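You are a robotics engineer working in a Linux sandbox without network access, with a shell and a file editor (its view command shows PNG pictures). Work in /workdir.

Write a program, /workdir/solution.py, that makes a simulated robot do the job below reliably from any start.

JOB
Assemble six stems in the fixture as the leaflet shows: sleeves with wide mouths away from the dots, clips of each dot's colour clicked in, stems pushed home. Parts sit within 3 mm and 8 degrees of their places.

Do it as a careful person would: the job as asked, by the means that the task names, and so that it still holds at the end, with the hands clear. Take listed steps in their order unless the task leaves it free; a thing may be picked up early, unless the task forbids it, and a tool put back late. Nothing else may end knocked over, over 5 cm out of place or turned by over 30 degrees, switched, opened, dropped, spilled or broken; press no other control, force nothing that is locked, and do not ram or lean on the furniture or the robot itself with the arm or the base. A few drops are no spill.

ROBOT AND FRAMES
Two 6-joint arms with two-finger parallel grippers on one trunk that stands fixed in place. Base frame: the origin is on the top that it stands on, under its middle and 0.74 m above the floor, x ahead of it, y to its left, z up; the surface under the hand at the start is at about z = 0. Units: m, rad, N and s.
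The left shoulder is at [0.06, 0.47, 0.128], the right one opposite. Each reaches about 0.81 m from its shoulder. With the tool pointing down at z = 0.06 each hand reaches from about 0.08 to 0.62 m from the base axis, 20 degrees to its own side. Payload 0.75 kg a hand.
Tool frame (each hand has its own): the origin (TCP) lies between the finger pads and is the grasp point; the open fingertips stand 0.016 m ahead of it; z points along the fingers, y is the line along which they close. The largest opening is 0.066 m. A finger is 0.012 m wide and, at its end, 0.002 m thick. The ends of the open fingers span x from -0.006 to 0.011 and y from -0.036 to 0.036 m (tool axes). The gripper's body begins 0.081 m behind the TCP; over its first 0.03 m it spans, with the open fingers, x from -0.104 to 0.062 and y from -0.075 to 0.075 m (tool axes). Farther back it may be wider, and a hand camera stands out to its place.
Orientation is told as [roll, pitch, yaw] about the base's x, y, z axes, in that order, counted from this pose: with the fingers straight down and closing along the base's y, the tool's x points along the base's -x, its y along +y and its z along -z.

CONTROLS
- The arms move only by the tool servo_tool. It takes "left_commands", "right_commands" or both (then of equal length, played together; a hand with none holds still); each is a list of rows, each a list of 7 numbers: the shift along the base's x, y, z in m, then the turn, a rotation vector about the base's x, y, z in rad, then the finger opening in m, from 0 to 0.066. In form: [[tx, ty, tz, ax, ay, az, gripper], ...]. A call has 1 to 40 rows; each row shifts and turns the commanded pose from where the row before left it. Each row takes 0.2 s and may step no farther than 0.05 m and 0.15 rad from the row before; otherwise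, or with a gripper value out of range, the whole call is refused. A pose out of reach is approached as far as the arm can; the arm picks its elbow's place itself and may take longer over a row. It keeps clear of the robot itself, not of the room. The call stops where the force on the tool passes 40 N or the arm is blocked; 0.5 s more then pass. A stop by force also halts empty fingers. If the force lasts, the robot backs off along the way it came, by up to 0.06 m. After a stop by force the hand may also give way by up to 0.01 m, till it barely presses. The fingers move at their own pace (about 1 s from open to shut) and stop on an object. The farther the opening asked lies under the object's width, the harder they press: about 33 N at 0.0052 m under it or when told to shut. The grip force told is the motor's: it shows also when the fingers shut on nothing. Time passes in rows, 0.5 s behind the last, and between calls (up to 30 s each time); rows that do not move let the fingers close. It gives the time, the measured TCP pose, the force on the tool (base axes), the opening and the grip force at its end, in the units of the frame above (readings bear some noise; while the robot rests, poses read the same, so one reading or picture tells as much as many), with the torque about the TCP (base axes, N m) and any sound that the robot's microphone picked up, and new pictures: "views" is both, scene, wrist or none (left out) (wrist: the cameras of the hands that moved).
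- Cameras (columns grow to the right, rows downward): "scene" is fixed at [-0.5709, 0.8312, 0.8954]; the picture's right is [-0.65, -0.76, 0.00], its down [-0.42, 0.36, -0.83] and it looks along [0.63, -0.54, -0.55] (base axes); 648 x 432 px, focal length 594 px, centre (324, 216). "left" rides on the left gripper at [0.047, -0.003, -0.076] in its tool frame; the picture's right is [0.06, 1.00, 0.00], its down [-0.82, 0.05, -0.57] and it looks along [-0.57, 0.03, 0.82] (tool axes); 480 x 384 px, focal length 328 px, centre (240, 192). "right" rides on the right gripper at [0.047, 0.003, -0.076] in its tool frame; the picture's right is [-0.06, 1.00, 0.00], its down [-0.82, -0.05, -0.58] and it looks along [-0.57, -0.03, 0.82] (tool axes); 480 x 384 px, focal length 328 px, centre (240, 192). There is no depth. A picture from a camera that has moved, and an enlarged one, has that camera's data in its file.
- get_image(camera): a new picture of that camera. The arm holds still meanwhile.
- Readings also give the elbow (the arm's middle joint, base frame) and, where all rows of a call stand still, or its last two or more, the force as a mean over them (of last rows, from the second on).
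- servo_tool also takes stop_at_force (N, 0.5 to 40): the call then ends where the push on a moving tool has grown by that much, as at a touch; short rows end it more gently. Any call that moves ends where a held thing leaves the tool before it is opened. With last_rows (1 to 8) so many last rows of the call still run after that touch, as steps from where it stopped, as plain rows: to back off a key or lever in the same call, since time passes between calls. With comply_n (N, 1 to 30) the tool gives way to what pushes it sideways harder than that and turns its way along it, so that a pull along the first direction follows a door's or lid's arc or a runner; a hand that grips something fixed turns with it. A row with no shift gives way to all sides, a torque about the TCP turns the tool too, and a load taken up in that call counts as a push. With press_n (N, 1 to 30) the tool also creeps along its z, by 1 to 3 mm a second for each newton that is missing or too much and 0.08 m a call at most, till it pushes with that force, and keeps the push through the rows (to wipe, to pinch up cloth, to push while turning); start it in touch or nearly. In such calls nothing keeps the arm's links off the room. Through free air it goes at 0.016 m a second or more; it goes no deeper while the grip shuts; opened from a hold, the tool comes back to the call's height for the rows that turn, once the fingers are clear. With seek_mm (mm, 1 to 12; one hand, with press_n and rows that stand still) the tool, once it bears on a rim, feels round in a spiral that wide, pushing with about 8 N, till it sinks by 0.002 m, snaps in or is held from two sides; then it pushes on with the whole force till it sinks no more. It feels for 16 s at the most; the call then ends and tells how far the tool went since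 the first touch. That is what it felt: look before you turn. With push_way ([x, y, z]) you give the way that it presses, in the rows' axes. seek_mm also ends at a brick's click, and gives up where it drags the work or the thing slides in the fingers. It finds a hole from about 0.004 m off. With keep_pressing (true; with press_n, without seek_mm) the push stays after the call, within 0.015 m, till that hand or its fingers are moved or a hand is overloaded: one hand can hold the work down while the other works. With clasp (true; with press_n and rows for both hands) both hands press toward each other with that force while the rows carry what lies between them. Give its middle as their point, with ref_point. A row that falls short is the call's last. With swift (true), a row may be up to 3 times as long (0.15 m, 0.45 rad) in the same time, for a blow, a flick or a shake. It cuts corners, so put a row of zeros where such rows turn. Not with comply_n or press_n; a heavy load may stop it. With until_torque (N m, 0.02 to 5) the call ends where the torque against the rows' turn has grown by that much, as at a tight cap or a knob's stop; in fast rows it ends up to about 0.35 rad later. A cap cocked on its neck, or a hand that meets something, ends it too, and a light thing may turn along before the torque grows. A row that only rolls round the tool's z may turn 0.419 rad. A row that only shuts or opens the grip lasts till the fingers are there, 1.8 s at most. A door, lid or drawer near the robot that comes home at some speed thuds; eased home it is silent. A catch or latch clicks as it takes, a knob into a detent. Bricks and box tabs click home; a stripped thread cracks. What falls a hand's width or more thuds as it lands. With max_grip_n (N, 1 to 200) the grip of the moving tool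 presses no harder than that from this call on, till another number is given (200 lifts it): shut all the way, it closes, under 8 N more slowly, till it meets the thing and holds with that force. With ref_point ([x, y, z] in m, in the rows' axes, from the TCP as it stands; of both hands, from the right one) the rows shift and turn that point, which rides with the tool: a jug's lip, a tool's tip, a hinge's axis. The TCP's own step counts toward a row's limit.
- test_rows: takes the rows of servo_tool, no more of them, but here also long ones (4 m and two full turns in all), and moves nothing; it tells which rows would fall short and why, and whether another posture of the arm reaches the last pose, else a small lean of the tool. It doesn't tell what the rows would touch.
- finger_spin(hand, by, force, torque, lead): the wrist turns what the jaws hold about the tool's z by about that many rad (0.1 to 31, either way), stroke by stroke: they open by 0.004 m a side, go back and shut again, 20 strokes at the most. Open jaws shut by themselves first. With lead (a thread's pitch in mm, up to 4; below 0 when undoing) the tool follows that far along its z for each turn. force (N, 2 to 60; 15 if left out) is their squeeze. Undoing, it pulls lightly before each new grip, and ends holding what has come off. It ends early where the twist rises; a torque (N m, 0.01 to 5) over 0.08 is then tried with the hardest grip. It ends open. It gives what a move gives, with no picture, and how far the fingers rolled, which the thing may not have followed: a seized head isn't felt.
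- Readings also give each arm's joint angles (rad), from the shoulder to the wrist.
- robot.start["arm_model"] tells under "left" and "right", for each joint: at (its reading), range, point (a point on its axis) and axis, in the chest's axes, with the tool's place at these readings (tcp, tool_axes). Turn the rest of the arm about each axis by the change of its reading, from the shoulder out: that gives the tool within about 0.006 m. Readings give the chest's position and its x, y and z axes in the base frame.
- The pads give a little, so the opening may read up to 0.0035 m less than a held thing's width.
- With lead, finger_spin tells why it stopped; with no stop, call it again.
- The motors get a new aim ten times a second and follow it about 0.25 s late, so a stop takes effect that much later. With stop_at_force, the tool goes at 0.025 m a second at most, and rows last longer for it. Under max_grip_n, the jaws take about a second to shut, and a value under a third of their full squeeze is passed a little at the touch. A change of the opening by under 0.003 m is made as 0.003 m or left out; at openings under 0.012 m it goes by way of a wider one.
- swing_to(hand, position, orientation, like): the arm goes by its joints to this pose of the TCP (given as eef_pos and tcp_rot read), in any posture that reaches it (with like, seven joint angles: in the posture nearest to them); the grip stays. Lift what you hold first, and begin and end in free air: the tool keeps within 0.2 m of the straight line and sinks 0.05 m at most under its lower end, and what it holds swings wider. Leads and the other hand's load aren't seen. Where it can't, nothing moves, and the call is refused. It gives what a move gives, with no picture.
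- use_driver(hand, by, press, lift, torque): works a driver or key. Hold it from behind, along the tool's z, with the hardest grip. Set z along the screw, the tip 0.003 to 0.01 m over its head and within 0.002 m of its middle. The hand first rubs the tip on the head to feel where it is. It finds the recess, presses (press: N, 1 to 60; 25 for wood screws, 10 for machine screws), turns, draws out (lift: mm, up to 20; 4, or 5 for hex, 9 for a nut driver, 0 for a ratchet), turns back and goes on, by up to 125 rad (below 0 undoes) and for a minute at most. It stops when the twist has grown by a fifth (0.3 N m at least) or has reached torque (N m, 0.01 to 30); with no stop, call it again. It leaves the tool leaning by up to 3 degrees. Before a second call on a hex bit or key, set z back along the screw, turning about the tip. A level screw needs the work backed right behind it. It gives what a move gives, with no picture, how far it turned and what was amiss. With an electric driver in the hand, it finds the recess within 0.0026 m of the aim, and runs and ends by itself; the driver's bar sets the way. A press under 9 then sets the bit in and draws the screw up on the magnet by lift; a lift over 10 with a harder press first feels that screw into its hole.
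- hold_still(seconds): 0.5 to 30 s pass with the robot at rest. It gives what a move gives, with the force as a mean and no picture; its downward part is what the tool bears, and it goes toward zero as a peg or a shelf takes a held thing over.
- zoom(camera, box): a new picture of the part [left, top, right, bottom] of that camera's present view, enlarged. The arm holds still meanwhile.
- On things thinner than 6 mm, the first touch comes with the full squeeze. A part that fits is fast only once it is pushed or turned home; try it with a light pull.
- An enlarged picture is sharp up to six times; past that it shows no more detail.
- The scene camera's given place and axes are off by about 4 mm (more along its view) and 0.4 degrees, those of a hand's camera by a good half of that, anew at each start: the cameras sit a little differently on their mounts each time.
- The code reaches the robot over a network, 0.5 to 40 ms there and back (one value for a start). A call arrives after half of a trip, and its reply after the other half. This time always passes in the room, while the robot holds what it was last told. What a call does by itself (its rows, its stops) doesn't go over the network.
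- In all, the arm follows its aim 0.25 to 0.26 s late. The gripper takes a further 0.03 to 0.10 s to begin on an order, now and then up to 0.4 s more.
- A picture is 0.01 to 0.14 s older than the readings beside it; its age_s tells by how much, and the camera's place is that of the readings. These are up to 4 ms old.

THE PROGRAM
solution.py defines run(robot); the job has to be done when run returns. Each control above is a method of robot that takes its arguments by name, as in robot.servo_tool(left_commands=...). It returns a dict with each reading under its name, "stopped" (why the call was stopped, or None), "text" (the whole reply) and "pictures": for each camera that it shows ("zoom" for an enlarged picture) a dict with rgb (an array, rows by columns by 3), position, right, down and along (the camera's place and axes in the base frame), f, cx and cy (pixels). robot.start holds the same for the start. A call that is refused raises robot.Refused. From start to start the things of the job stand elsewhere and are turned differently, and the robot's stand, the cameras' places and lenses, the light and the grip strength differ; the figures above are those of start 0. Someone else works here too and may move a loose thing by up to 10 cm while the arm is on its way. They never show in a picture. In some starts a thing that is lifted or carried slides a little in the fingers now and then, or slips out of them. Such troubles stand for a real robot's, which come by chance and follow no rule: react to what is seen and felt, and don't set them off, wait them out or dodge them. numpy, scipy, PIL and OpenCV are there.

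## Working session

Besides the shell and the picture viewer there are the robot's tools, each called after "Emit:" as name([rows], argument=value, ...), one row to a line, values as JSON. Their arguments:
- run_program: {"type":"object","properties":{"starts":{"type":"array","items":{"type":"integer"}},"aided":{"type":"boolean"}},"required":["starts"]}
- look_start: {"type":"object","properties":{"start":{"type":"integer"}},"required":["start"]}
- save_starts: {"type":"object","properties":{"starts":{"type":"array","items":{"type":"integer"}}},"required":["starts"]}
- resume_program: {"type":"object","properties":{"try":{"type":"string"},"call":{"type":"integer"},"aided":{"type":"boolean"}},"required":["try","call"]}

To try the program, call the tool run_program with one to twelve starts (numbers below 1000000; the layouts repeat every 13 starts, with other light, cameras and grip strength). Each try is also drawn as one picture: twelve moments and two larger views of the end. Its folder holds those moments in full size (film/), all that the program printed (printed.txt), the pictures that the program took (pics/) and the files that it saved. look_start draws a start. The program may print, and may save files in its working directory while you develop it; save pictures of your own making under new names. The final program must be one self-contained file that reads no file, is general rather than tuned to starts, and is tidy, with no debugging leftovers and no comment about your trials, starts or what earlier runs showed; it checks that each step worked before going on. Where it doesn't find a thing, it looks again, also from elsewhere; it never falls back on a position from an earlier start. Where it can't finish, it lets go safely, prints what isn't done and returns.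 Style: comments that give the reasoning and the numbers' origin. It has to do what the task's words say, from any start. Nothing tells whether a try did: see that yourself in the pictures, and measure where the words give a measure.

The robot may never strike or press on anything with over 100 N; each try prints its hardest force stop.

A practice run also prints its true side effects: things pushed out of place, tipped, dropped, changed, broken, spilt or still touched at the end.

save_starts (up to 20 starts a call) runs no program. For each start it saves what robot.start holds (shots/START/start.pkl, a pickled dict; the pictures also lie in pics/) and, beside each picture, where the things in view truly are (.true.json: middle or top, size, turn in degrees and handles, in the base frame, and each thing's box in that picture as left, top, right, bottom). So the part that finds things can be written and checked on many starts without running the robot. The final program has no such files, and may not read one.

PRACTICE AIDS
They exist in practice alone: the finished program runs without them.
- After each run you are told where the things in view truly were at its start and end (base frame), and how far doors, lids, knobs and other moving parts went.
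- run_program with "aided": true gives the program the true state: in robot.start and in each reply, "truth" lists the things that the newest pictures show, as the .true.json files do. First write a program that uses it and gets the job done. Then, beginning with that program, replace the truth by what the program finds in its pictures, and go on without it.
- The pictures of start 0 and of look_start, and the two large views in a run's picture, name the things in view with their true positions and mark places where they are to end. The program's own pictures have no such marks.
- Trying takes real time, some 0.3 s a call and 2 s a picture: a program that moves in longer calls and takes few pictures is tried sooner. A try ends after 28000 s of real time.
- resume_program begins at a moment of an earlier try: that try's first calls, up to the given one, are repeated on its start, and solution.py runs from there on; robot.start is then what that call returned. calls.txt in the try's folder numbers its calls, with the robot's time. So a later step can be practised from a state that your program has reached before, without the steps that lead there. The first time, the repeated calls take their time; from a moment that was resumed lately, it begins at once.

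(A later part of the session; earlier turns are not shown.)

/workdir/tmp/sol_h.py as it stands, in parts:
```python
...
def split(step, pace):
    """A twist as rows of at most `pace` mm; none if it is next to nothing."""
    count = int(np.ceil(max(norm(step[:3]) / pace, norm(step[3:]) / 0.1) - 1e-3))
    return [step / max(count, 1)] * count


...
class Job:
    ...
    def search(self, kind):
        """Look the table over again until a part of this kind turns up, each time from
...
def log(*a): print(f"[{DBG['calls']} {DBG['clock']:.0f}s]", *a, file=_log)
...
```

```bash
cd /workdir; awk -F'[][ ]' '{n=$2+0; if (n>=97 && n<=116) print}' runs/083_start323/log.txt | grep -v "match" | cut -c1-200; python3 - <<'E'
import cv2, numpy as np
ims=[]
for n in (381,389,402,406,408):
    im=cv2.imread(f'/workdir/runs/083_start319/o/{n}.jpg'); print(im.shape); ims.append(cv2.resize(im,(600,480)))
ims.append(ims[0]*0)
cv2.imwrite('/workdir/tmp/a.png', np.vstack([np.hstack(ims[:3]),np.hstack(ims[3:])]))
E
```

```text
[97 230s]   r 4 [ 0.5 -0.5 -8.4] g42  -> [ 156.  -147.5   22.6] F [-0.5, 1.8, 3.5] w41.8 
[97 230s]   go (-156.8,-150.9,6.5|0.0,0.0,-171.0) off [0.  0.1 1.1]
[98 231s]   r 1 [0. 0. 0.] g0 {'max_grip_n': 200} -> [ 156.5 -148.    21.1] F [-0.6, 2.4, 7.5] w27.9 
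[99 233s]   r 4 [ 1.9  5.6 23.9] g0  -> [ 156.8 -149.2   35.3] F [-1.2, -1.5, -5.5] w27.9 
[99 233s]   go (-156.3,-151.3,22.1|0.2,-0.1,-170.8) off [-0.1 -1.2 -1.8]
[100 234s]   r 6 [-0.5  2.  69.6] g0  -> [ 158.  -147.   103.3] F [0.1, -1.2, -4.8] w27.9 
[100 234s]   go (-156.8,-150.9,90.0|0.0,0.0,-171.0) off [ 0.2  0.6 -1.6]
[101 243s]   r 38 [ 37.3 104.3  -8.6] g0  -> [195.  -39.2  98.2] F [-4.1, -9.1, -2.0] w27.9 
[101 243s]   go (-121.4,-45.3,86.2|0.0,-6.1,-90.0) off [-0.5  3.2 -3.2]
[102 243s]   held (-1.1,0.0,6.4|-0.0,0.1,-0.0) -> (-1.7,0.1,6.3|0.2,0.5,-0.4)
[102 243s]   located (0.0,0.0,0.0|0.0,0.0,0.0) score 0.80 hand (-122.4,-41.5,83.8|-1.4,-6.6,-89.6)
[103 245s]   r 4 [  0.9  30.6 -20.4] g0  -> [198.5 -11.9  76.6] F [-2.5, -10.0, -1.2] w27.9 
[103 245s]   go (-120.6,-12.4,63.4|-0.2,-6.4,-89.6) off [ 2.7 -2.  -1.6]
[104 246s]   r 3 [-2.7  5.6 -7.4] g0  -> [197.7  -4.9  69.8] F [-2.5, -9.6, -0.3] w27.9 
[104 246s]   go (-120.6,-8.9,54.4|-0.2,-6.4,-89.6) off [2.  1.4 0.6]
[105 248s]   r 5 [ -3.1  -2.2 -11.9] g0  -> [196.1  -3.3  62.3] F [1.7, 1.8, 3.0] w27.9 
[105 248s]   go (-120.6,-5.4,47.4|-0.2,-6.4,-89.6) off [ 0.4 -0.5  0.1]
[106 249s]   r 5 [ 0.3  9.2 -1.7] g0  -> [196.2   1.1  57.7] F [-2.2, -10.6, 0.7] w27.9 
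[106 249s]   go (-120.6,0.1,41.4|-0.2,-6.4,-89.6) off [ 0.6 -1.7  1.5]
[107 250s]   r 1 [-1.8  0.7 -4.9] g0  -> [196.2   1.2  56.6] F [-0.4, -9.1, 5.2] w27.9 
[107 250s]   lean [-0.  2. -4.] (-120.0,-1.6,41.8|-0.2,-7.1,-89.8)
[108 251s]   r 1 [-1.8  0.7 -4.9] g0  -> [196.2   0.9  53.1] F [1.6, -4.4, 6.7] w27.9 
[108 251s]   lean [-0.  2. -4.] (-120.0,-1.9,38.3|-0.3,-7.1,-89.8)
[109 251s]   r 1 [-1.8  0.7 -4.9] g0  -> [196.2   1.2  51. ] F [-0.1, -10.7, 5.8] w27.9 {'right hand out of reach, approached as far as the arm can': "row 1 (row 1: the arm would meet the robot's body
[109 251s]   lean [-0.  2. -4.] (-120.0,-1.6,36.2|-0.3,-7.2,-89.8)
[110 252s]   r 1 [2.4 0.4 6.6] g0  -> [196.2   1.2  51. ] F [0.3, -12.1, 2.8] w27.9 
[111 253s]   r 1 [0. 0. 0.] g42 {'max_grip_n': 200} -> [191.6   4.5  50.6] F [-0.7, -5.2, -0.5] w41.8 
[112 254s]   r 4 [-1.3  8.6 37.6] g42  -> [191.1  11.2  72.9] F [0.7, 0.0, -3.4] w41.8 {'right hand out of reach, approached as far as the arm can': "row 3 (row 3: the arm would meet the robot's body;
[112 254s] MISHAP the right arm did not get there
[113 255s]   r 3 [ 0.2  3.7 31.8] g42  -> [191.   11.1  74.8] F [0.6, 0.5, -4.2] w41.8 {'right hand out of reach, approached as far as the arm can': "row 1 (row 1: the arm would meet the robot's body;
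[113 255s] MISHAP the right arm did not get there
[114 256s]   r 3 [ 0.2  3.6 29.9] g42  -> [191.   11.7  77.3] F [-0.2, -1.9, -4.5] w41.8 {'right hand out of reach, approached as far as the arm can': "row 1 (row 1: the arm would meet the robot's bod
[114 256s]   go (-125.0,11.7,90.0|-0.5,-6.5,-89.2) off [ -0.2  -2.8 -27.4]
[114 256s]  CHOSE ('sleeve', '(109.2,-493.9,12.5|0.0,0.0,13.7)', 'right', 0.3, '(-3.9,0.0,-3.5|0.0,30.0,0.0)', 'square')
[115 258s]   r 3 [ 0.2  3.2 27.4] g66  -> [190.8  12.2  78.5] F [0.0, 0.2, -3.5] w65.8 {'right hand out of reach, approached as far as the arm can': "row 1 (row 1: the arm would meet the robot's body;
[115 258s]   go (-125.0,12.0,90.0|-0.4,-6.3,-89.2) off [ -0.4  -2.5 -26.2]
[116 262s]   r 20 [ 289.2 -495.9   12.7] g66  -> [ 475.9 -477.8  107.2] F [-11.8, -0.2, -1.4] w65.8 
[116 262s]   go (150.8,-483.7,90.0|0.0,30.0,13.7) off [-2.2  1.8  6.1]
(768, 960, 3)
(768, 960, 3)
(768, 960, 3)
(768, 960, 3)
(768, 960, 3)
```

View /workdir/tmp/a.png

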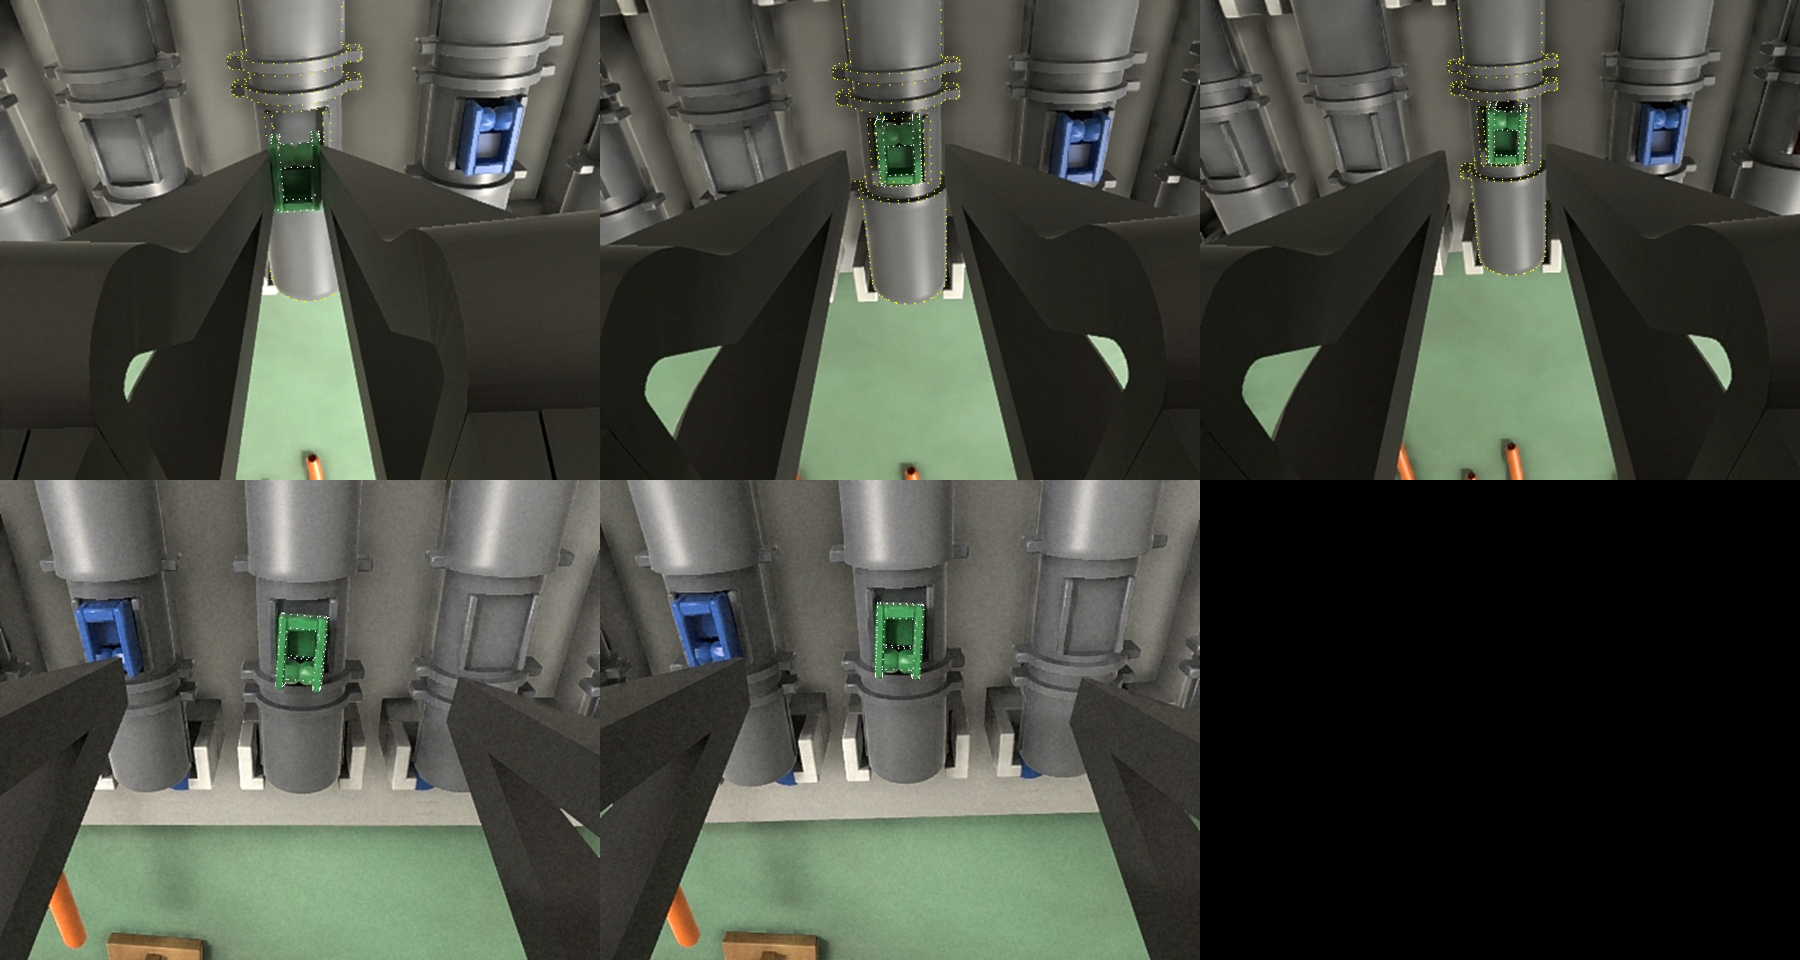

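```bash
cd /workdir; python3 - <<'E'
import glob,re,collections
rows=collections.defaultdict(lambda:[0,0,[]])
for f in sorted(glob.glob('runs/0[6-9]*_start*/log.txt')):
    run=f.split('/')[1]; cur=None; steps=[]
    for l in open(f):
        m=re.search(r'STEP (\w+) (\d)',l)
        if m: cur=[m[1],m[2],[]]; steps.append(cur)
        m=re.search(r'MISHAP (.*)',l)
        if m and cur: cur[2].append(m[1])
    for s in steps:
        if s[0]=='clip':
            r=rows[run[:3]]; r[0]+=1
            if s[2]: r[1]+=1; r[2].append((run[4:],s[1],collections.Counter(x[-22:] for x in s[2]).most_common()))
for k,v in rows.items():
    print(k,v[0],v[1])
    for x in v[2]: print('    ',x)
E
cat dev/p5_plan.py 2>/dev/null | head -330 || ls dev
```

```text
060 71 11
     ('start221', '1', [('close on the blue clip', 1)])
     ('start221', '5', [(' close on the red clip', 1), ('lip has not clicked in', 1)])
     ('start222', '1', [('e clip has slipped out', 1)])
     ('start222', '5', [('lip has not clicked in', 1), (' close on the red clip', 1)])
     ('start224', '4', [('lose on the green clip', 2), ('lip has not clicked in', 1)])
     ('start225', '2', [('lip has not clicked in', 1)])
     ('start225', '5', [('lip has not clicked in', 1)])
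     ('start226', '0', [('wn beside the red clip', 1)])
     ('start229', '1', [('close on the blue clip', 1), ('e clip has slipped out', 1)])
     ('start229', '2', [(' arm did not get there', 1), ('n clip has slipped out', 1)])
     ('start229', '4', [('en clip is to be found', 12), ("ay 5 can't be finished", 1)])
061 4 3
     ('start220', '2', [(' way to the green clip', 2)])
     ('start220', '3', [(' arm finds no free way', 2)])
     ('start220', '4', [(' arm finds no free way', 96), ('en clip is to be found', 1), ("ay 5 can't be finished", 1)])
062 1 1
     ('start220', '4', [('en clip is to be found', 1), ("ay 5 can't be finished", 1)])
063 2 0
064 72 4
     ('start235', '3', [('lip has not clicked in', 1)])
     ('start240', '1', [('lip has not clicked in', 1)])
     ('start240', '5', [('lip has not clicked in', 1)])
     ('start242', '5', [('lip has not clicked in', 1)])
075 72 1
     ('start255', '2', [(' arm did not get there', 1)])
079 12 3
     ('start301', '1', [('close on the blue clip', 2), ('lip has not clicked in', 1)])
     ('start311', '4', [(' beside the green clip', 3), (' right arm was stopped', 1)])
     ('start311', '5', [('he way to the red clip', 10), ('wn beside the red clip', 2), ("ay 6 can't be finished", 1)])
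080 48 6
     ('start311', '2', [(' arm did not get there', 1)])
     ('start312', '5', [('d clip has slipped out', 1)])
     ('start314', '3', [('lip has not clicked in', 1), ('close on the blue clip', 1)])
     ('start316', '2', [('lose on the green clip', 2), ('lip has not clicked in', 1)])
     ('start324', '2', [(' arm did not get there', 1)])
     ('start337', '2', [(' arm did not get there', 1)])
083 63 3
     ('start319', '2', [('lip has not clicked in', 6), ('lose on the green clip', 5), ("e left arm can't reach", 1), ("ay 3 can't be finished", 1)])
     ('start320', '2', [(' arm did not get there', 1)])
     ('start350', '2', [(' arm did not get there', 1)])


# ----------------------------------------------------------------------------- planning

CRUISE = 90.0       # fingertips in transit: 30 mm over the filled fixture, for load and sag
DROOP = 0.2         # a stem can tip in the fingers by 11 degrees, which is 30 mm at its far end
OWN_SIDE = 590.0    # the table's half width; a wall or other furniture stands beyond
FAR_SIDE = 320.0    # the other arm waits beyond this

# The outside of the hand is a cross: the fingers' rail, a bracket ahead and the camera behind.
BODY = np.array([(x, y, z) for x in (-30, 25) for y in (-75, -38, 0, 38, 75) for z in (-90, -115)]
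                + [(x, y, z) for x, z in ((-108, -105), (-108, -150), (-70, -105), (58, -97)) for y in (-24, 24)]
                + [(x, y, z) for x in (-30, 30) for y in (-35, 35) for z in (-180, -235)], float)


class Kind(namedtuple("Kind", "name shape length width rests opening gripped depth spots ends pitches spare_spots slants")):
    """The size is that of a part's patch of colour, `rests` are the poses in which it can lie on
    a floor (upright first), `gripped` is what the fingers read on it. They take it at one of the
    `spots` along it, their lowest corner `depth` under its axis, at one of the `pitches`. Just
    to move it, any of the `spare_spots` and `slants` (roll and skew, either way) will do."""

    def fits(self, width):
        return abs(width - self.gripped) < 2


# The hand's pose is in the part's `frame`. Only a square grasp serves for fitting.
Grasp = namedtuple("Grasp", "cost hand opening square")
NO_GRASP = Grasp(np.inf, None, None, False)


def rests(*poses):
    return [shift(z=height) @ turn(z=yaw * DEG) @ turn(roll * DEG, pitch * DEG) for height, roll, pitch, yaw in poses]


# A sleeve is taken between its lugs. It can also lie on a lug, or on its pocket.
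SLEEVE = Kind("sleeve", sleeve_shape(), 96, 20,
              rests((SLEEVE_AXIS, 0, 0, 0), (SLEEVE_AXIS, 180, 0, 0),
                    *((z, s * roll, 0, 0) for z, roll in ((13.2, 42), (17, 90), (13.2, 138)) for s in (-1, 1))),
              42, 28.1, 6.0, (1.6,), (0, 180), (0, -8, 8, -16, 16, -23, 23, -30, 30), (1.6, -34, 41),
              ((0, 0), (10, 0), (18, 0), (36, 0), (45, 0), (0, 25), (10, 25)))
# A clip is taken as low as the pocket's rails allow. It can lie on any of its sides.
CLIPS = {colour: Kind(colour + " clip", clip_shape(colour), 16, 10,
                      rests((CLIP_MIDDLE, 0, 0, 0), (4, 180, 0, 0), (5.4, 90, 0, 0), (5.4, -90, 0, 0),
                            (8.5, 0, -90, 0), (8.5, 0, 90, 0)),
                      24, 10.3, 2.0, (0,), (0, 180), SLEEVE.pitches, (0,), ((0, 0), (10, 0), (20, 0), (0, 90)))
         for colour in ("red", "green", "blue")}
# A stem is taken behind its middle, leaning back, so that the camera sees the tip ahead.
STEM = Kind("stem", stem_shape(), 210, 7, rests((STEM_AXIS, 0, 0, 0)),
            26, 8.0, 4.0, (-50, -30, -12), (0,), (-12, -18, -9, -6, -24), (-12, -55, 35, 85), ((0, 0), (10, 0), (20, 0)))

# The normals of the flats that the pads line up with: every 45 degrees round a part, and its ends.
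FLATS = np.array([(0, np.cos(a), np.sin(a)) for a in np.arange(8) * 45 * DEG] + [(1, 0, 0), (-1, 0, 0)])


class Part:
    """A part rests on a level floor at this height, or, if that is None, is perched anyhow."""

    def __init__(self, kind, place, floor=None, score=1.0):
        self.kind, self.floor, self.score = kind, floor, score
        self.handled, self.looks = False, 0
        self.put(place)

    def put(self, place):
        self.rest = max(self.kind.rests, key=lambda rest: round(rest[2, :3] @ place[2, :3], 6))
        self.ground = level(place @ inv(self.rest), self.floor)
        self.pose = place if self.floor is None else self.ground @ self.rest
        # Grasps are planned in a level frame at its middle, but follow a long perched part's slant.
        self.frame = pose(self.ground[:3, :3], self.pose[:3, 3])
        if self.floor is None and not self.small and place[2, 2] > np.cos(35 * DEG):
            self.rest, self.frame, self.ground = self.kind.rests[0], place, place @ inv(self.kind.rests[0])

    @property
    def upright(self):
        return self.rest is self.kind.rests[0]

    @property
    def shape(self):
        return ROD if self.kind is STEM and self.floor is None else self.kind.shape

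    @property
    def small(self):
        return self.kind.length < 30

    @property
    def block(self):
        half = np.array([self.kind.length / 2 + 3, 0.7 * self.kind.width, 0.65 * self.kind.width])
        return self.pose, -half, half


def fingers(opening):
    """Points on the outside of the fingers, in the hand's frame."""
    outline = ((-5, 1.8, 0), (5, 1.8, 0), (-9, 4, -12), (7, 7, -12), (10, 13, -25), (14, 21, -44), (-23, 5, -50))
    return np.array([(x, s * (opening / 2 + y), z) for x, y, z in outline for s in (-1, 1)])


def clearance(points, blocks):
    """How far each point is from the nearest of these blocks: (pose, low corner, high corner)."""
    gaps = [np.full(len(points), np.inf)]
    for place, low, high in blocks:
        p = apply(inv(place), points)
        gaps.append(np.maximum(low - p, p - high).max(1))
    return np.min(gaps, 0)


def underside(arm, droop):
    """Points under the arm's load in the hand's frame, were it to hang down from the pads at this slope."""
    if not arm.load:
        return []
    kind, pads = arm.load.kind, inv(arm.held)[0, 3]
    return [apply(arm.held, [(x, side * 0.7 * kind.width, -0.6 * kind.width - droop * abs(x - pads))
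                             for x in np.linspace(-0.53, 0.53, 7) * kind.length for side in (-1, 1)])]


def raised(hand, z):
    """The hand drawn back along its fingers up to this height."""
    return hand @ shift(z=max(z - hand[2, 3], 0) / hand[2, 2])


def grasp_pose(spot, end, pitch, depth, roll=0):
    """The hand in the part's frame. The fingertips are 10 mm wide, so a corner dips with
    pitch; they are set so that the slanting pads stay centred on the spot."""
    slant = np.sin(pitch * DEG)
    return (shift(spot) @ turn(x=roll * DEG) @ turn(z=end * DEG)
            @ hand_pose(-(2 + 1.5 * depth) * slant, 0, 5 * abs(slant) - depth, 0, pitch * DEG))


def pinched(held):
    """Where a part ends up in the hand's frame once the pads have closed on it."""
    flat = FLATS[np.argmax(FLATS @ held[1, :3])]
    axis = np.cross(flat, held[1, :3])
    spot = shift(inv(held)[0, 3])
    held = held @ spot @ turn(*axis * np.arcsin(norm(axis)) / (norm(axis) + 1e-9))
    return shift(y=-held[1, 3]) @ held @ inv(spot)


def landing(kind, held):
    """The most upright rest in which a part held like this can be laid down with level
    jaws (off slanting ones it rolls), and with the hand's body off the table."""
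    def merit(rest):
        hand = rest @ inv(held)
        return rest[2, 2] - 10 * max(abs(hand[2, 1]) - 0.3, 0) - max(10 - apply(hand, BODY)[:, 2].min(), 0) / 5
    return max(kind.rests, key=merit)


def makeshifts(kind):
    """Grasps that will do to move a part: anywhere along it, slanting, or shallow."""
    grasps = []
    slants = {(a * roll, b * skew) for roll, skew in kind.slants for a, b in product((-1, 1), repeat=2)}
    for spot, end, pitch, (roll, skew), loss in product(kind.spare_spots, (0, 180), (0, -15, 15, -30, 28, -45),
                                                        sorted(slants), (0, 0.1, 0.2, 0.3, 0.37)):
        # Slanting pads lever a clip about more readily than a long part.
        cost = abs(spot) / 25 + abs(pitch) / 12 + abs(roll) / (3 if kind.length < 30 else 6) + abs(skew) / 8 + 20 * loss
        # Rolled, the lower finger is in the way of going deep, the more so the wider they open.
        grasps.append(Grasp(cost, grasp_pose(spot, end + skew, pitch, kind.depth - loss * kind.width, roll),
                            (kind.gripped + 8 if roll else kind.opening) + min(abs(skew) / 3, 9), False))
    return grasps


def lug_grasps(part):
    """Far behind an arm's swing a sleeve is reached only with the hand nearly level, and then no
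    finger gets under it. But the pair of lugs on its near side can be pinched lengthwise."""
    lugs = apply(inv(part.frame) @ part.pose, [(19.25, side * 14.5, 0) for side in (-1, 1)])
    return [Grasp(2 - pitch / 8 + abs(skew) / 3, hand_pose(x, y, z - 2, (skew - np.sign(y) * 90) * DEG, pitch * DEG), 24, False)
            for (x, y, z), pitch, skew in product(lugs, (-42, -48, -54, -58), (0, -12, 12))
            if part.kind is SLEEVE and abs(y) > 9 and z > -1]


def rightings(part):
    """Grasps after which a tumbled part can be laid down more upright than it is."""
    if part.small:
        # The hand's body lets it pitch from -52 to 38 degrees: just a quarter turn. The
        # clip's closed sides are a better hold than its ends.
        hands = [turn(z=end * DEG) @ hand_pose(pitch=pitch * DEG) @ shift(z=-1.2)
                 for end in range(0, 360, 90) for pitch in (-52, 38)]
        grasps = [Grasp(2 * abs(hand[:3, 1] @ part.rest[:3, 0]), hand, 28, False) for hand in hands]
    else:
        # From 33 degrees the pads turn a sleeve on to its next flat.
        grasps = [Grasp(abs(pitch) / 12, grasp_pose(1.6, end, pitch, 2, roll), 36, False)
                  for end in (0, 180) for pitch in (0, -15, 15) for roll in (-33, 33)]
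    return [grasp for grasp in grasps
            if landing(part.kind, pinched(inv(part.frame @ grasp.hand) @ part.pose))[2, 2] > part.rest[2, 2] + 0.1]


class Planner:
    """Chooses grasps, viewpoints and routes that the arms can reach without touching anything."""

    def __init__(self, arms):
        self.arms = arms
        # Upright cylinders in the base frame (centre, radius, top): the mast, which leans back,
        # and the arms' feet, with the margin that the controls keep round them, and turrets.
        self.columns = [((x, 0), radius, top)
                        for x, radius, top in ((-10, 50, 65), (-10, 34, 135), (-25, 30, 250), (-70, 50, 2000))]
        self.columns += [(arm.pivots[0, :2], radius, top) for arm in arms for radius, top in ((116, 76), (55, 170))]
        self.room = []                      # blocks: the leaflet and the wall
        self.bench, self.rack = [], []      # the fixture and the clips' rack, where the fingers work
        self.loose = []                     # parts seen lying about

    def distances(self, arm, points, bench=True):
        """How far each of these points in the world is from the nearest fixed thing."""
        p, outwards = apply(inv(arm.base), points), points[:, 1] * np.sign(arm.pivots[0, 1])
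        blocks = self.room + (self.bench + self.rack if bench else [])
        gaps = [OWN_SIDE - outwards, FAR_SIDE + outwards, clearance(points, blocks)]
        gaps += [np.maximum(np.hypot(*(p[:, :2] - centre).T) - radius, p[:, 2] - top) for centre, radius, top in self.columns]
        return np.min(gaps, 0)

    def neighbours(self, part):
        return self.bench + self.rack + [other.block for other in self.loose if other is not part]

    def strain(self, arm, hand, q, load=(), working=False):
        """A cost for one pose: 0 if easy, growing near obstacles and the ends of the joints'
        ranges, infinite if unsafe. `load` holds points of a carried part in the hand's frame."""
        if q is None or not SWING[0] < q[0] < SWING[1] or not 0.5 < q[2] < 2.8 or abs(q[5]) > 2.93 or arm.cramped(q):
            return np.inf
        body, tips = apply(hand, BODY), apply(hand, np.vstack([fingers(44), *load]))
        room = min(self.distances(arm, body).min(), body[:, 2].min() - 4,
                   clearance(body, [part.block for part in self.loose]).min(),
                   self.distances(arm, tips, not working).min(),
                   (self.distances(arm, arm.forearm(q)) - GIRTH).min())
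        if room < 6:
            return np.inf
        return (max(0, 25 - room) / 5 + 60 * max(0, q[0] - SWING[1] + 0.06) + 35 * max(0, 1.0 - q[2]) ** 2
                + 5 * max(0, abs(q[5]) - 2.6))

    def cost(self, arm, hands, working=True):
        """The worst strain among these poses. What has failed before had better be done otherwise."""
        worst = 0.0
        for hand in hands:
            failures = sum(near(hand, bad, spread(40, 40, 100, 5, 5, 15)) for bad in arm.bad_poses)
            worst = max(worst, self.strain(arm, hand, arm.joints_for(hand), working=working) + 3 * failures)
            if worst == np.inf:
                break
        return worst

    def easiest(self, arm, hands):
        """The first of these poses that is easy, else the least hard."""
        return min(hands, key=lambda hand: max(self.cost(arm, [hand]), 3))

    def above(self, arm, hand):
        """Where the approach to this pose begins. That is at cruising height, but lower
        where the arm would be at full stretch or would lean back against the wall."""
        heights = [z for z in (55, 72, CRUISE) if z > hand[2, 3] + 28] or [max(hand[2, 3], CRUISE)]
        costs = [self.cost(arm, [raised(hand, z)], False) + (CRUISE - z) / 12 for z in heights]
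        return raised(hand, heights[np.argmin(costs)])

    def way_out(self, arm):
        """Above the hand; an arm at full stretch has to draw in a little to get there."""
        over = self.above(arm, arm.hand)
        inward = (apply(arm.base, arm.pivots[0]) - over[:3, 3]) * (1, 1, 0)
        return over if arm.joints_for(over) is not None else shift(*inward / 20) @ over

    def approach(self, arm, hand):
        """The cost of coming down to this pose."""
        if self.cost(arm, [hand]) == np.inf:
            return np.inf
        over = self.above(arm, hand)
        return self.cost(arm, [hand, over]) + (CRUISE - over[2, 3]) / 12

    def holds(self, kind, places):
        """For each arm, the square grasps with which it can hold a part at all these places and
        see its front end (25 of the 30 degrees in view), each with what it costs more than its best."""
        holds = {}
        for arm in self.arms:
            grasps = []
            for spot, end, pitch in product(kind.spots, kind.ends, kind.pitches):
                hand = grasp_pose(spot, end, pitch, kind.depth)
                tip = apply(inv(hand @ arm.mount), (kind.length / 2 * np.cos(end * DEG), 0, 0))
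                if tip[1] < tip[2] * np.tan(25 * DEG):
                    cost = (abs(pitch - kind.pitches[0]) + abs(spot - kind.spots[0])) / 8
                    grasps.append(Grasp(cost + self.cost(arm, [place @ hand for place in places]), hand, kind.opening, True))
            least = min(grasp.cost for grasp in grasps)
            holds[arm] = [grasp._replace(cost=grasp.cost - least) for grasp in grasps if grasp.cost < np.inf]
        return holds

    def grasp(self, part, grasps, limit=np.inf):
        """The best of these grasps (listed by arm) for a part as it lies, and its arm."""
        best, chosen = NO_GRASP, None
        for grasp, arm in sorted(((grasp, arm) for arm in grasps for grasp in grasps[arm]), key=lambda pair: pair[0].cost):
            if grasp.cost >= min(best.cost, limit):
                break
            hand = part.frame @ grasp.hand
            if part.floor is None:
                # A perched part has to be taken anyhow, but if possible not where the fingers would shut on a post.
                jaws = np.vstack([fingers(opening) for opening in np.linspace(part.kind.gripped, grasp.opening, 5)])
                cost = grasp.cost + 10 * (clearance(apply(hand, jaws), [(np.eye(4), *box) for box in FIXTURE.boxes]).min() < 0)
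            else:
                # The fingers come down wide open, so that the camera sees past them, until 30 mm short.
                stages = (grasp.opening, 0), (grasp.opening, 12), (66, 30)
                tips = apply(hand, np.vstack([fingers(opening) - (0, 0, back) for opening, back in stages]))
                free = tips[:, 2].min() > part.floor - 1 and clearance(tips, self.neighbours(part)).min() > 1.8
                cost = grasp.cost if free else np.inf
            if cost < min(best.cost, limit):
                cost += self.approach(arm, hand)
            if cost < min(best.cost, limit):
                best, chosen = grasp._replace(cost=cost), arm
        return best, chosen

    def useful_grasp(self, part, holds, limit):
        """One of the holds for an upright part, else a grasp that rights it."""
        if part.upright and part.shape is not ROD:
            return self.grasp(part, holds, limit)
        return self.grasp(part, dict.fromkeys(self.arms, rightings(part) if part.floor is not None else []), limit + 3)

    def handy_spot(self, arm, holds):
        """The arm's load as it would lie in the nearest free place where it can be put down and
        (unless `holds` is None) taken up again with ease. None if there is none."""
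        kind = arm.load.kind
        rest = landing(kind, arm.held)
        here = level(arm.hand @ arm.held @ inv(rest), 0)
        outline = list(product(np.linspace(-0.55, 0.55, 12) * kind.length, (-kind.width, 0, kind.width), [0]))
        moves = product(range(-420, 421, 35), range(-420, 421, 35), range(-150, 181, 30))
        for x, y, yaw in sorted(moves, key=lambda move: np.hypot(move[0], move[1]) + abs(move[2])):
            part = Part(kind, shift(x, y) @ here @ turn(z=yaw * DEG) @ rest, 0)
            points, hand = apply(part.frame, outline), part.pose @ inv(arm.held)
            if (min(self.distances(arm, points).min(), clearance(points, self.neighbours(part)).min()) > 20
                    and clearance(apply(hand, fingers(kind.opening)), self.neighbours(part)).min() > 5
                    and apply(inv(arm.base), points)[:, 0].min() > 0 and self.approach(arm, hand) < 6
                    and (holds is None or self.useful_grasp(part, holds, 3)[1])):
                return part
        return None

    def viewpoint(self, arm, point, distance, yaws=range(0, 360, 30)):
        """A hand pose from which the camera looks at this point, as steeply as may be, or None."""
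        best = (np.inf, None)
        for pitch in (15, 0, -15):
            for yaw in yaws:
                hand = hand_pose(0, 0, 0, yaw * DEG, pitch * DEG)
                hand = shift(*(point - apply(hand @ arm.mount, (0, 0, distance)))) @ hand
                q = arm.joints_for(hand)
                cost = self.strain(arm, hand, q)
                if cost < np.inf:
```

```bash
cd /workdir; python3 - <<'E'
import re
for run,step in (('080_start314','clip 3'),('080_start316','clip 2'),('079_start301','clip 1')):
    on=False; out=[]
    for l in open(f'runs/{run}/log.txt'):
        if 'STEP' in l: on = step in l
        if on and 'match' not in l: out.append(l.rstrip())
    print('=====',run)
    for i,l in enumerate(out):
        if 'MISHAP' in l:
            k = 9 if 'clicked' in l else 5
            print('\n'.join(x[:150] for x in out[max(0,i-k):i+1])); print('--')
        elif 'CHOSE' in l: print(l[:150])
E
```

```text
===== 080_start314
[462 766s]  CHOSE ('blue clip', '(-108.8,-276.7,20.0|0.0,0.0,-90.7)', 'right', 4.8, '(0.0,0.0,-2.0|0.0,0.0,180.0)', 'square')
[482 790s]   go (24.5,-1.9,60.6|-0.9,1.5,89.6) off [ 1.1  2.  -0.3]
[483 791s]   r 5 [ -2.3  -4.1 -14.7] g0  -> [338.    4.3  69.3] F [-2.1, -4.8, 4.3] w10.5
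[483 791s]   go (24.5,-1.9,51.7|-0.8,1.5,89.6) off [-0.2 -1.1  2.7]
[484 792s]   r 1 [-0.7  1.3 11.6] g0  -> [337.8   4.1  69.5] F [0.0, 0.3, 0.7] w10.5
[485 793s]   r 1 [0. 0. 0.] g24 {'max_grip_n': 200} -> [337.3   3.4  68.1] F [6.5, 11.6, 2.4] w24.6
[486 794s]   r 3 [-0.2  0.8 20.8] g24  -> [335.9   1.5  79.2] F [-0.1, -0.5, -3.8] w24.4
[486 794s]   go (23.4,-3.6,67.2|-1.0,1.4,89.5) off [-1.3 -2.6 -2.8]
[487 794s]   located (23.9,-0.4,43.0|1.7,-0.3,-90.6) score 0.58 hand (22.2,-5.8,64.0|-0.6,2.3,89.5)
[487 794s]   located (20.8,-3.9,56.4|-5.7,3.0,88.5) score 0.70 hand (22.4,-5.8,64.0|-0.6,2.3,89.5)
[487 794s] MISHAP the clip has not clicked in
--
[488 796s]  CHOSE ('blue clip', '(20.8,-3.9,57.4|-5.7,3.0,88.5)', 'left', 0.8, '(0.0,0.0,-2.0|0.0,0.0,0.0)', 'square')
[491 804s]  CHOSE ('blue clip', '(20.2,-8.3,62.2|1.3,-73.6,-92.8)', 'right', 0.2, '(0.0,0.0,-2.0|0.0,0.0,0.0)', 'SHUNT')
[494 820s]  CHOSE ('blue clip', '(19.5,-3.8,57.4|18.5,-1.7,-92.5)', 'right', 0.5, '(0.0,0.0,-2.0|0.0,0.0,0.0)', 'square')
[500 841s]   go (19.5,-3.9,64.4|0.0,0.0,-92.1) off [-0.1  0.   0.1]
[501 842s]   r 3 [ 0.2 -0.1 -9.1] g24  -> [332.6  -3.3  70.8] F [0.4, 0.2, 2.5] w24.4
[501 842s]   go (19.5,-3.9,55.4|0.0,0.0,-92.1) off [-0.9  0.5  0.1]
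[502 847s]   r 1 [0. 0. 0.] g0 {'max_grip_n': 8} -> [335.   -4.1  70.2] F [-0.5, -1.8, 3.4] w15.8
[503 848s]   r 1 [0. 0. 0.] g24 {'max_grip_n': 200} -> [334.   -4.1  70.1] F [0.9, -1.9, 1.1] w23.7
[503 848s] MISHAP the fingers did not close on the blue clip
--
[504 850s]  CHOSE ('blue clip', '(19.5,-3.9,57.4|19.1,-1.6,-92.1)', 'right', 0.0, '(-0.7,0.0,-1.3|0.0,8.0,0.0)', 'square')
===== 080_start316
[339 578s]  CHOSE ('green clip', '(-138.8,-330.1,20.0|0.0,0.0,-93.9)', 'right', 2.3, '(2.3,-0.0,0.3|0.0,28.0,180.0)', 'SHUNT')
[357 603s]  CHOSE ('green clip', '(-66.2,-293.1,3.5|0.0,0.0,-93.4)', 'right', 1.3, '(0.7,-0.0,-1.3|0.0,8.0,180.0)', 'square')
[388 638s]   r 1 [-0.9 -1.2 -6.3] g0  -> [284.4   8.7  76. ] F [-1.9, -4.5, 26.9] w0.0
[388 638s]   lean [-0. -0. -4.] (-23.6,-9.2,59.9|-1.6,7.3,90.7)
[389 639s]   r 1 [-0.9 -1.2 -6.3] g0  -> [284.3   8.8  75.9] F [1.1, 4.2, 35.2] w0.0
[389 639s]   lean [-0. -0. -4.] (-23.7,-9.1,59.8|-1.6,7.3,90.7)
[390 640s]   r 6 [ 6.8 12.6 85.6] g0  -> [285.3   9.7 101.9] F [0.3, 0.5, -3.7] w0.0
[390 640s]   go (-23.7,-9.1,84.8|-1.6,7.3,90.7) off [0.9 0.9 1.1]
[391 642s]   r 1 [0. 0. 0.] g24 {'max_grip_n': 200} -> [285.3   9.3 103.6] F [-0.5, -0.5, -4.0] w24.1
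[392 642s]   located (-24.2,-0.7,44.3|-3.0,0.5,-90.4) score 0.53 hand (-23.0,-8.6,88.0|-1.6,7.4,90.7)
[392 642s]   located (-23.7,-4.2,57.5|1.1,-2.1,-84.5) score 0.56 hand (-23.0,-8.6,88.2|-1.6,7.4,90.7)
[392 642s] MISHAP the clip has not clicked in
--
[393 643s]  CHOSE ('green clip', '(-23.7,-4.2,58.5|1.1,-2.1,-84.5)', 'right', 0.0, '(0.0,0.0,-2.0|0.0,0.0,180.0)', 'square')
[395 645s]  CHOSE ('green clip', '(-24.7,-5.0,58.4|-12.5,-0.7,-97.1)', 'right', 0.0, '(0.0,0.0,-2.0|0.0,0.0,180.0)', 'square')
[401 665s]   go (-25.4,-5.0,65.5|0.0,0.0,77.4) off [ 0.4 -0.2  0.6]
[402 666s]   r 4 [-3.4  1.7 -9.6] g24  -> [285.   10.4  73.9] F [0.9, 0.2, 2.8] w24.4
[402 666s]   go (-25.4,-5.0,56.5|0.0,0.0,77.4) off [ 1.  -0.3  0.5]
[403 668s]   r 1 [0. 0. 0.] g0 {'max_grip_n': 8} -> [284.8   9.4  72.3] F [-1.1, -3.2, 4.1] w12.9
[404 668s]   r 1 [0. 0. 0.] g24 {'max_grip_n': 200} -> [284.9   9.9  72. ] F [1.7, 1.7, 2.6] w23.8
[404 668s] MISHAP the fingers did not close on the green clip
--
[405 670s]  CHOSE ('green clip', '(-25.4,-5.0,58.5|3.0,-0.3,-102.6)', 'left', 0.0, '(0.0,0.0,-2.0|0.0,0.0,0.0)', 'square')
[408 678s]  CHOSE ('green clip', '(-23.7,-2.5,58.5|2.6,0.7,-92.3)', 'left', 0.0, '(0.0,0.0,-2.0|0.0,0.0,0.0)', 'square')
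[414 699s]   go (-23.6,-2.0,65.2|0.0,0.0,-92.9) off [-0.2 -0.1 -0.4]
[415 700s]   l 4 [ 0.  -0.  -8.5] g24  -> [281.1 -12.1  74.8] F [0.4, -1.7, 2.7] w24.1
[415 700s]   go (-23.6,-2.0,56.2|0.0,0.0,-92.9) off [-0.9 -0.4 -0.5]
[416 702s]   l 1 [0. 0. 0.] g0 {'max_grip_n': 8} -> [281.6 -11.6  71.9] F [-0.4, 1.5, 1.3] w16.8
[417 703s]   l 1 [0. 0. 0.] g24 {'max_grip_n': 200} -> [282.2 -10.9  71.8] F [-0.7, 2.1, 1.0] w23.8
[417 703s] MISHAP the fingers did not close on the green clip
--
[418 704s]  CHOSE ('green clip', '(-23.6,-2.0,58.2|6.2,-20.1,-92.9)', 'left', 0.2, '(0.0,0.0,-2.0|0.0,0.0,180.0)', 'square')
===== 079_start301
[341 578s]  CHOSE ('blue clip', '(-107.9,-312.2,20.0|0.0,0.0,-89.4)', 'right', 4.3, '(1.4,-0.0,-0.6|0.0,16.0,180.0)', 'square')
[361 609s]   go (-71.2,-6.1,59.8|-2.3,17.2,88.7) off [ 0.2  0.8 -1.4]
[362 611s]   r 4 [-0.8 -3.  -9.4] g0  -> [242.3   6.3  68.9] F [-0.5, 0.8, 4.4] w10.7
[362 611s]   go (-71.2,-6.1,53.3|-2.3,17.3,88.7) off [0.3 0.8 4. ]
[363 611s]   r 1 [1.4 1.7 8. ] g0  -> [242.4   8.2  71.3] F [2.6, 4.3, 0.1] w10.7
[364 613s]   r 1 [0. 0. 0.] g24 {'max_grip_n': 200} -> [242.7   7.8  70.7] F [-1.3, -6.2, -1.4] w23.7
[365 614s]   r 3 [-1.8  6.8 11.9] g24  -> [242.4  13.1  83.4] F [-3.7, -12.9, -2.4] w23.7
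[365 614s]   go (-71.0,0.3,72.5|-2.5,16.8,88.6) off [ 0.2  1.1 -0.7]
[366 614s]   located (-71.8,0.1,42.6|1.5,-0.9,-90.0) score 0.62 hand (-70.5,1.4,71.8|-2.5,16.7,88.5)
[366 614s]   located (-70.5,-1.2,56.0|7.2,-2.8,-100.6) score 0.67 hand (-70.7,1.4,71.8|-2.5,16.7,88.5)
[366 614s] MISHAP the clip has not clicked in
--
[367 615s]  CHOSE ('blue clip', '(-70.5,-1.2,57.0|7.2,-2.8,-100.6)', 'right', 0.0, '(0.0,0.0,-2.0|0.0,0.0,180.0)', 'square')
[373 629s]   go (-71.0,-0.8,64.0|0.0,0.0,77.7) off [-0.1  0.1  2.3]
[374 630s]   r 4 [ -0.   -0.2 -11.3] g24  -> [244.3   5.3  68.9] F [-0.2, 1.2, 2.5] w23.8
[374 630s]   go (-71.0,-0.8,55.0|0.0,0.0,77.7) off [ 1.  -0.6 -1. ]
[375 631s]   r 1 [0. 0. 0.] g0 {'max_grip_n': 8} -> [242.9   6.3  68.5] F [0.7, 3.9, 7.0] w17.4
[376 633s]   r 1 [0. 0. 0.] g24 {'max_grip_n': 200} -> [242.6   5.6  69.8] F [-2.9, -6.5, -0.8] w23.8
[376 633s] MISHAP the fingers did not close on the blue clip
--
[377 634s]  CHOSE ('blue clip', '(-71.0,-0.8,57.0|4.8,-6.8,-102.3)', 'left', 0.0, '(0.0,0.0,-2.0|0.0,0.0,0.0)', 'square')
[384 654s]   go (-70.8,-1.2,64.0|0.0,0.0,-99.3) off [ 0.4  0.7 -0. ]
[385 655s]   l 4 [-0.5 -0.6 -9. ] g24  -> [243.1  -6.1  67.5] F [0.5, 0.3, 3.1] w24.2
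[385 655s]   go (-70.8,-1.2,55.0|0.0,0.0,-99.3) off [0.7 0.5 0.2]
[386 656s]   l 1 [0. 0. 0.] g0 {'max_grip_n': 8} -> [241.9  -6.8  66.7] F [0.9, -5.1, 7.5] w16.2
[387 657s]   l 1 [0. 0. 0.] g24 {'max_grip_n': 200} -> [241.7  -6.6  66.2] F [-0.2, 0.7, 2.2] w24.2
[387 657s] MISHAP the fingers did not close on the blue clip
--
[388 658s]  CHOSE ('blue clip', '(-70.8,-1.2,57.0|2.5,11.2,-99.3)', 'left', 0.0, '(0.0,0.0,-2.0|0.0,0.0,180.0)', 'square')
[390 665s]  CHOSE ('blue clip', '(-72.0,-2.5,57.1|-0.3,0.9,-86.6)', 'right', 0.1, '(-0.7,0.0,-1.3|0.0,-8.0,180.0)', 'square')
```

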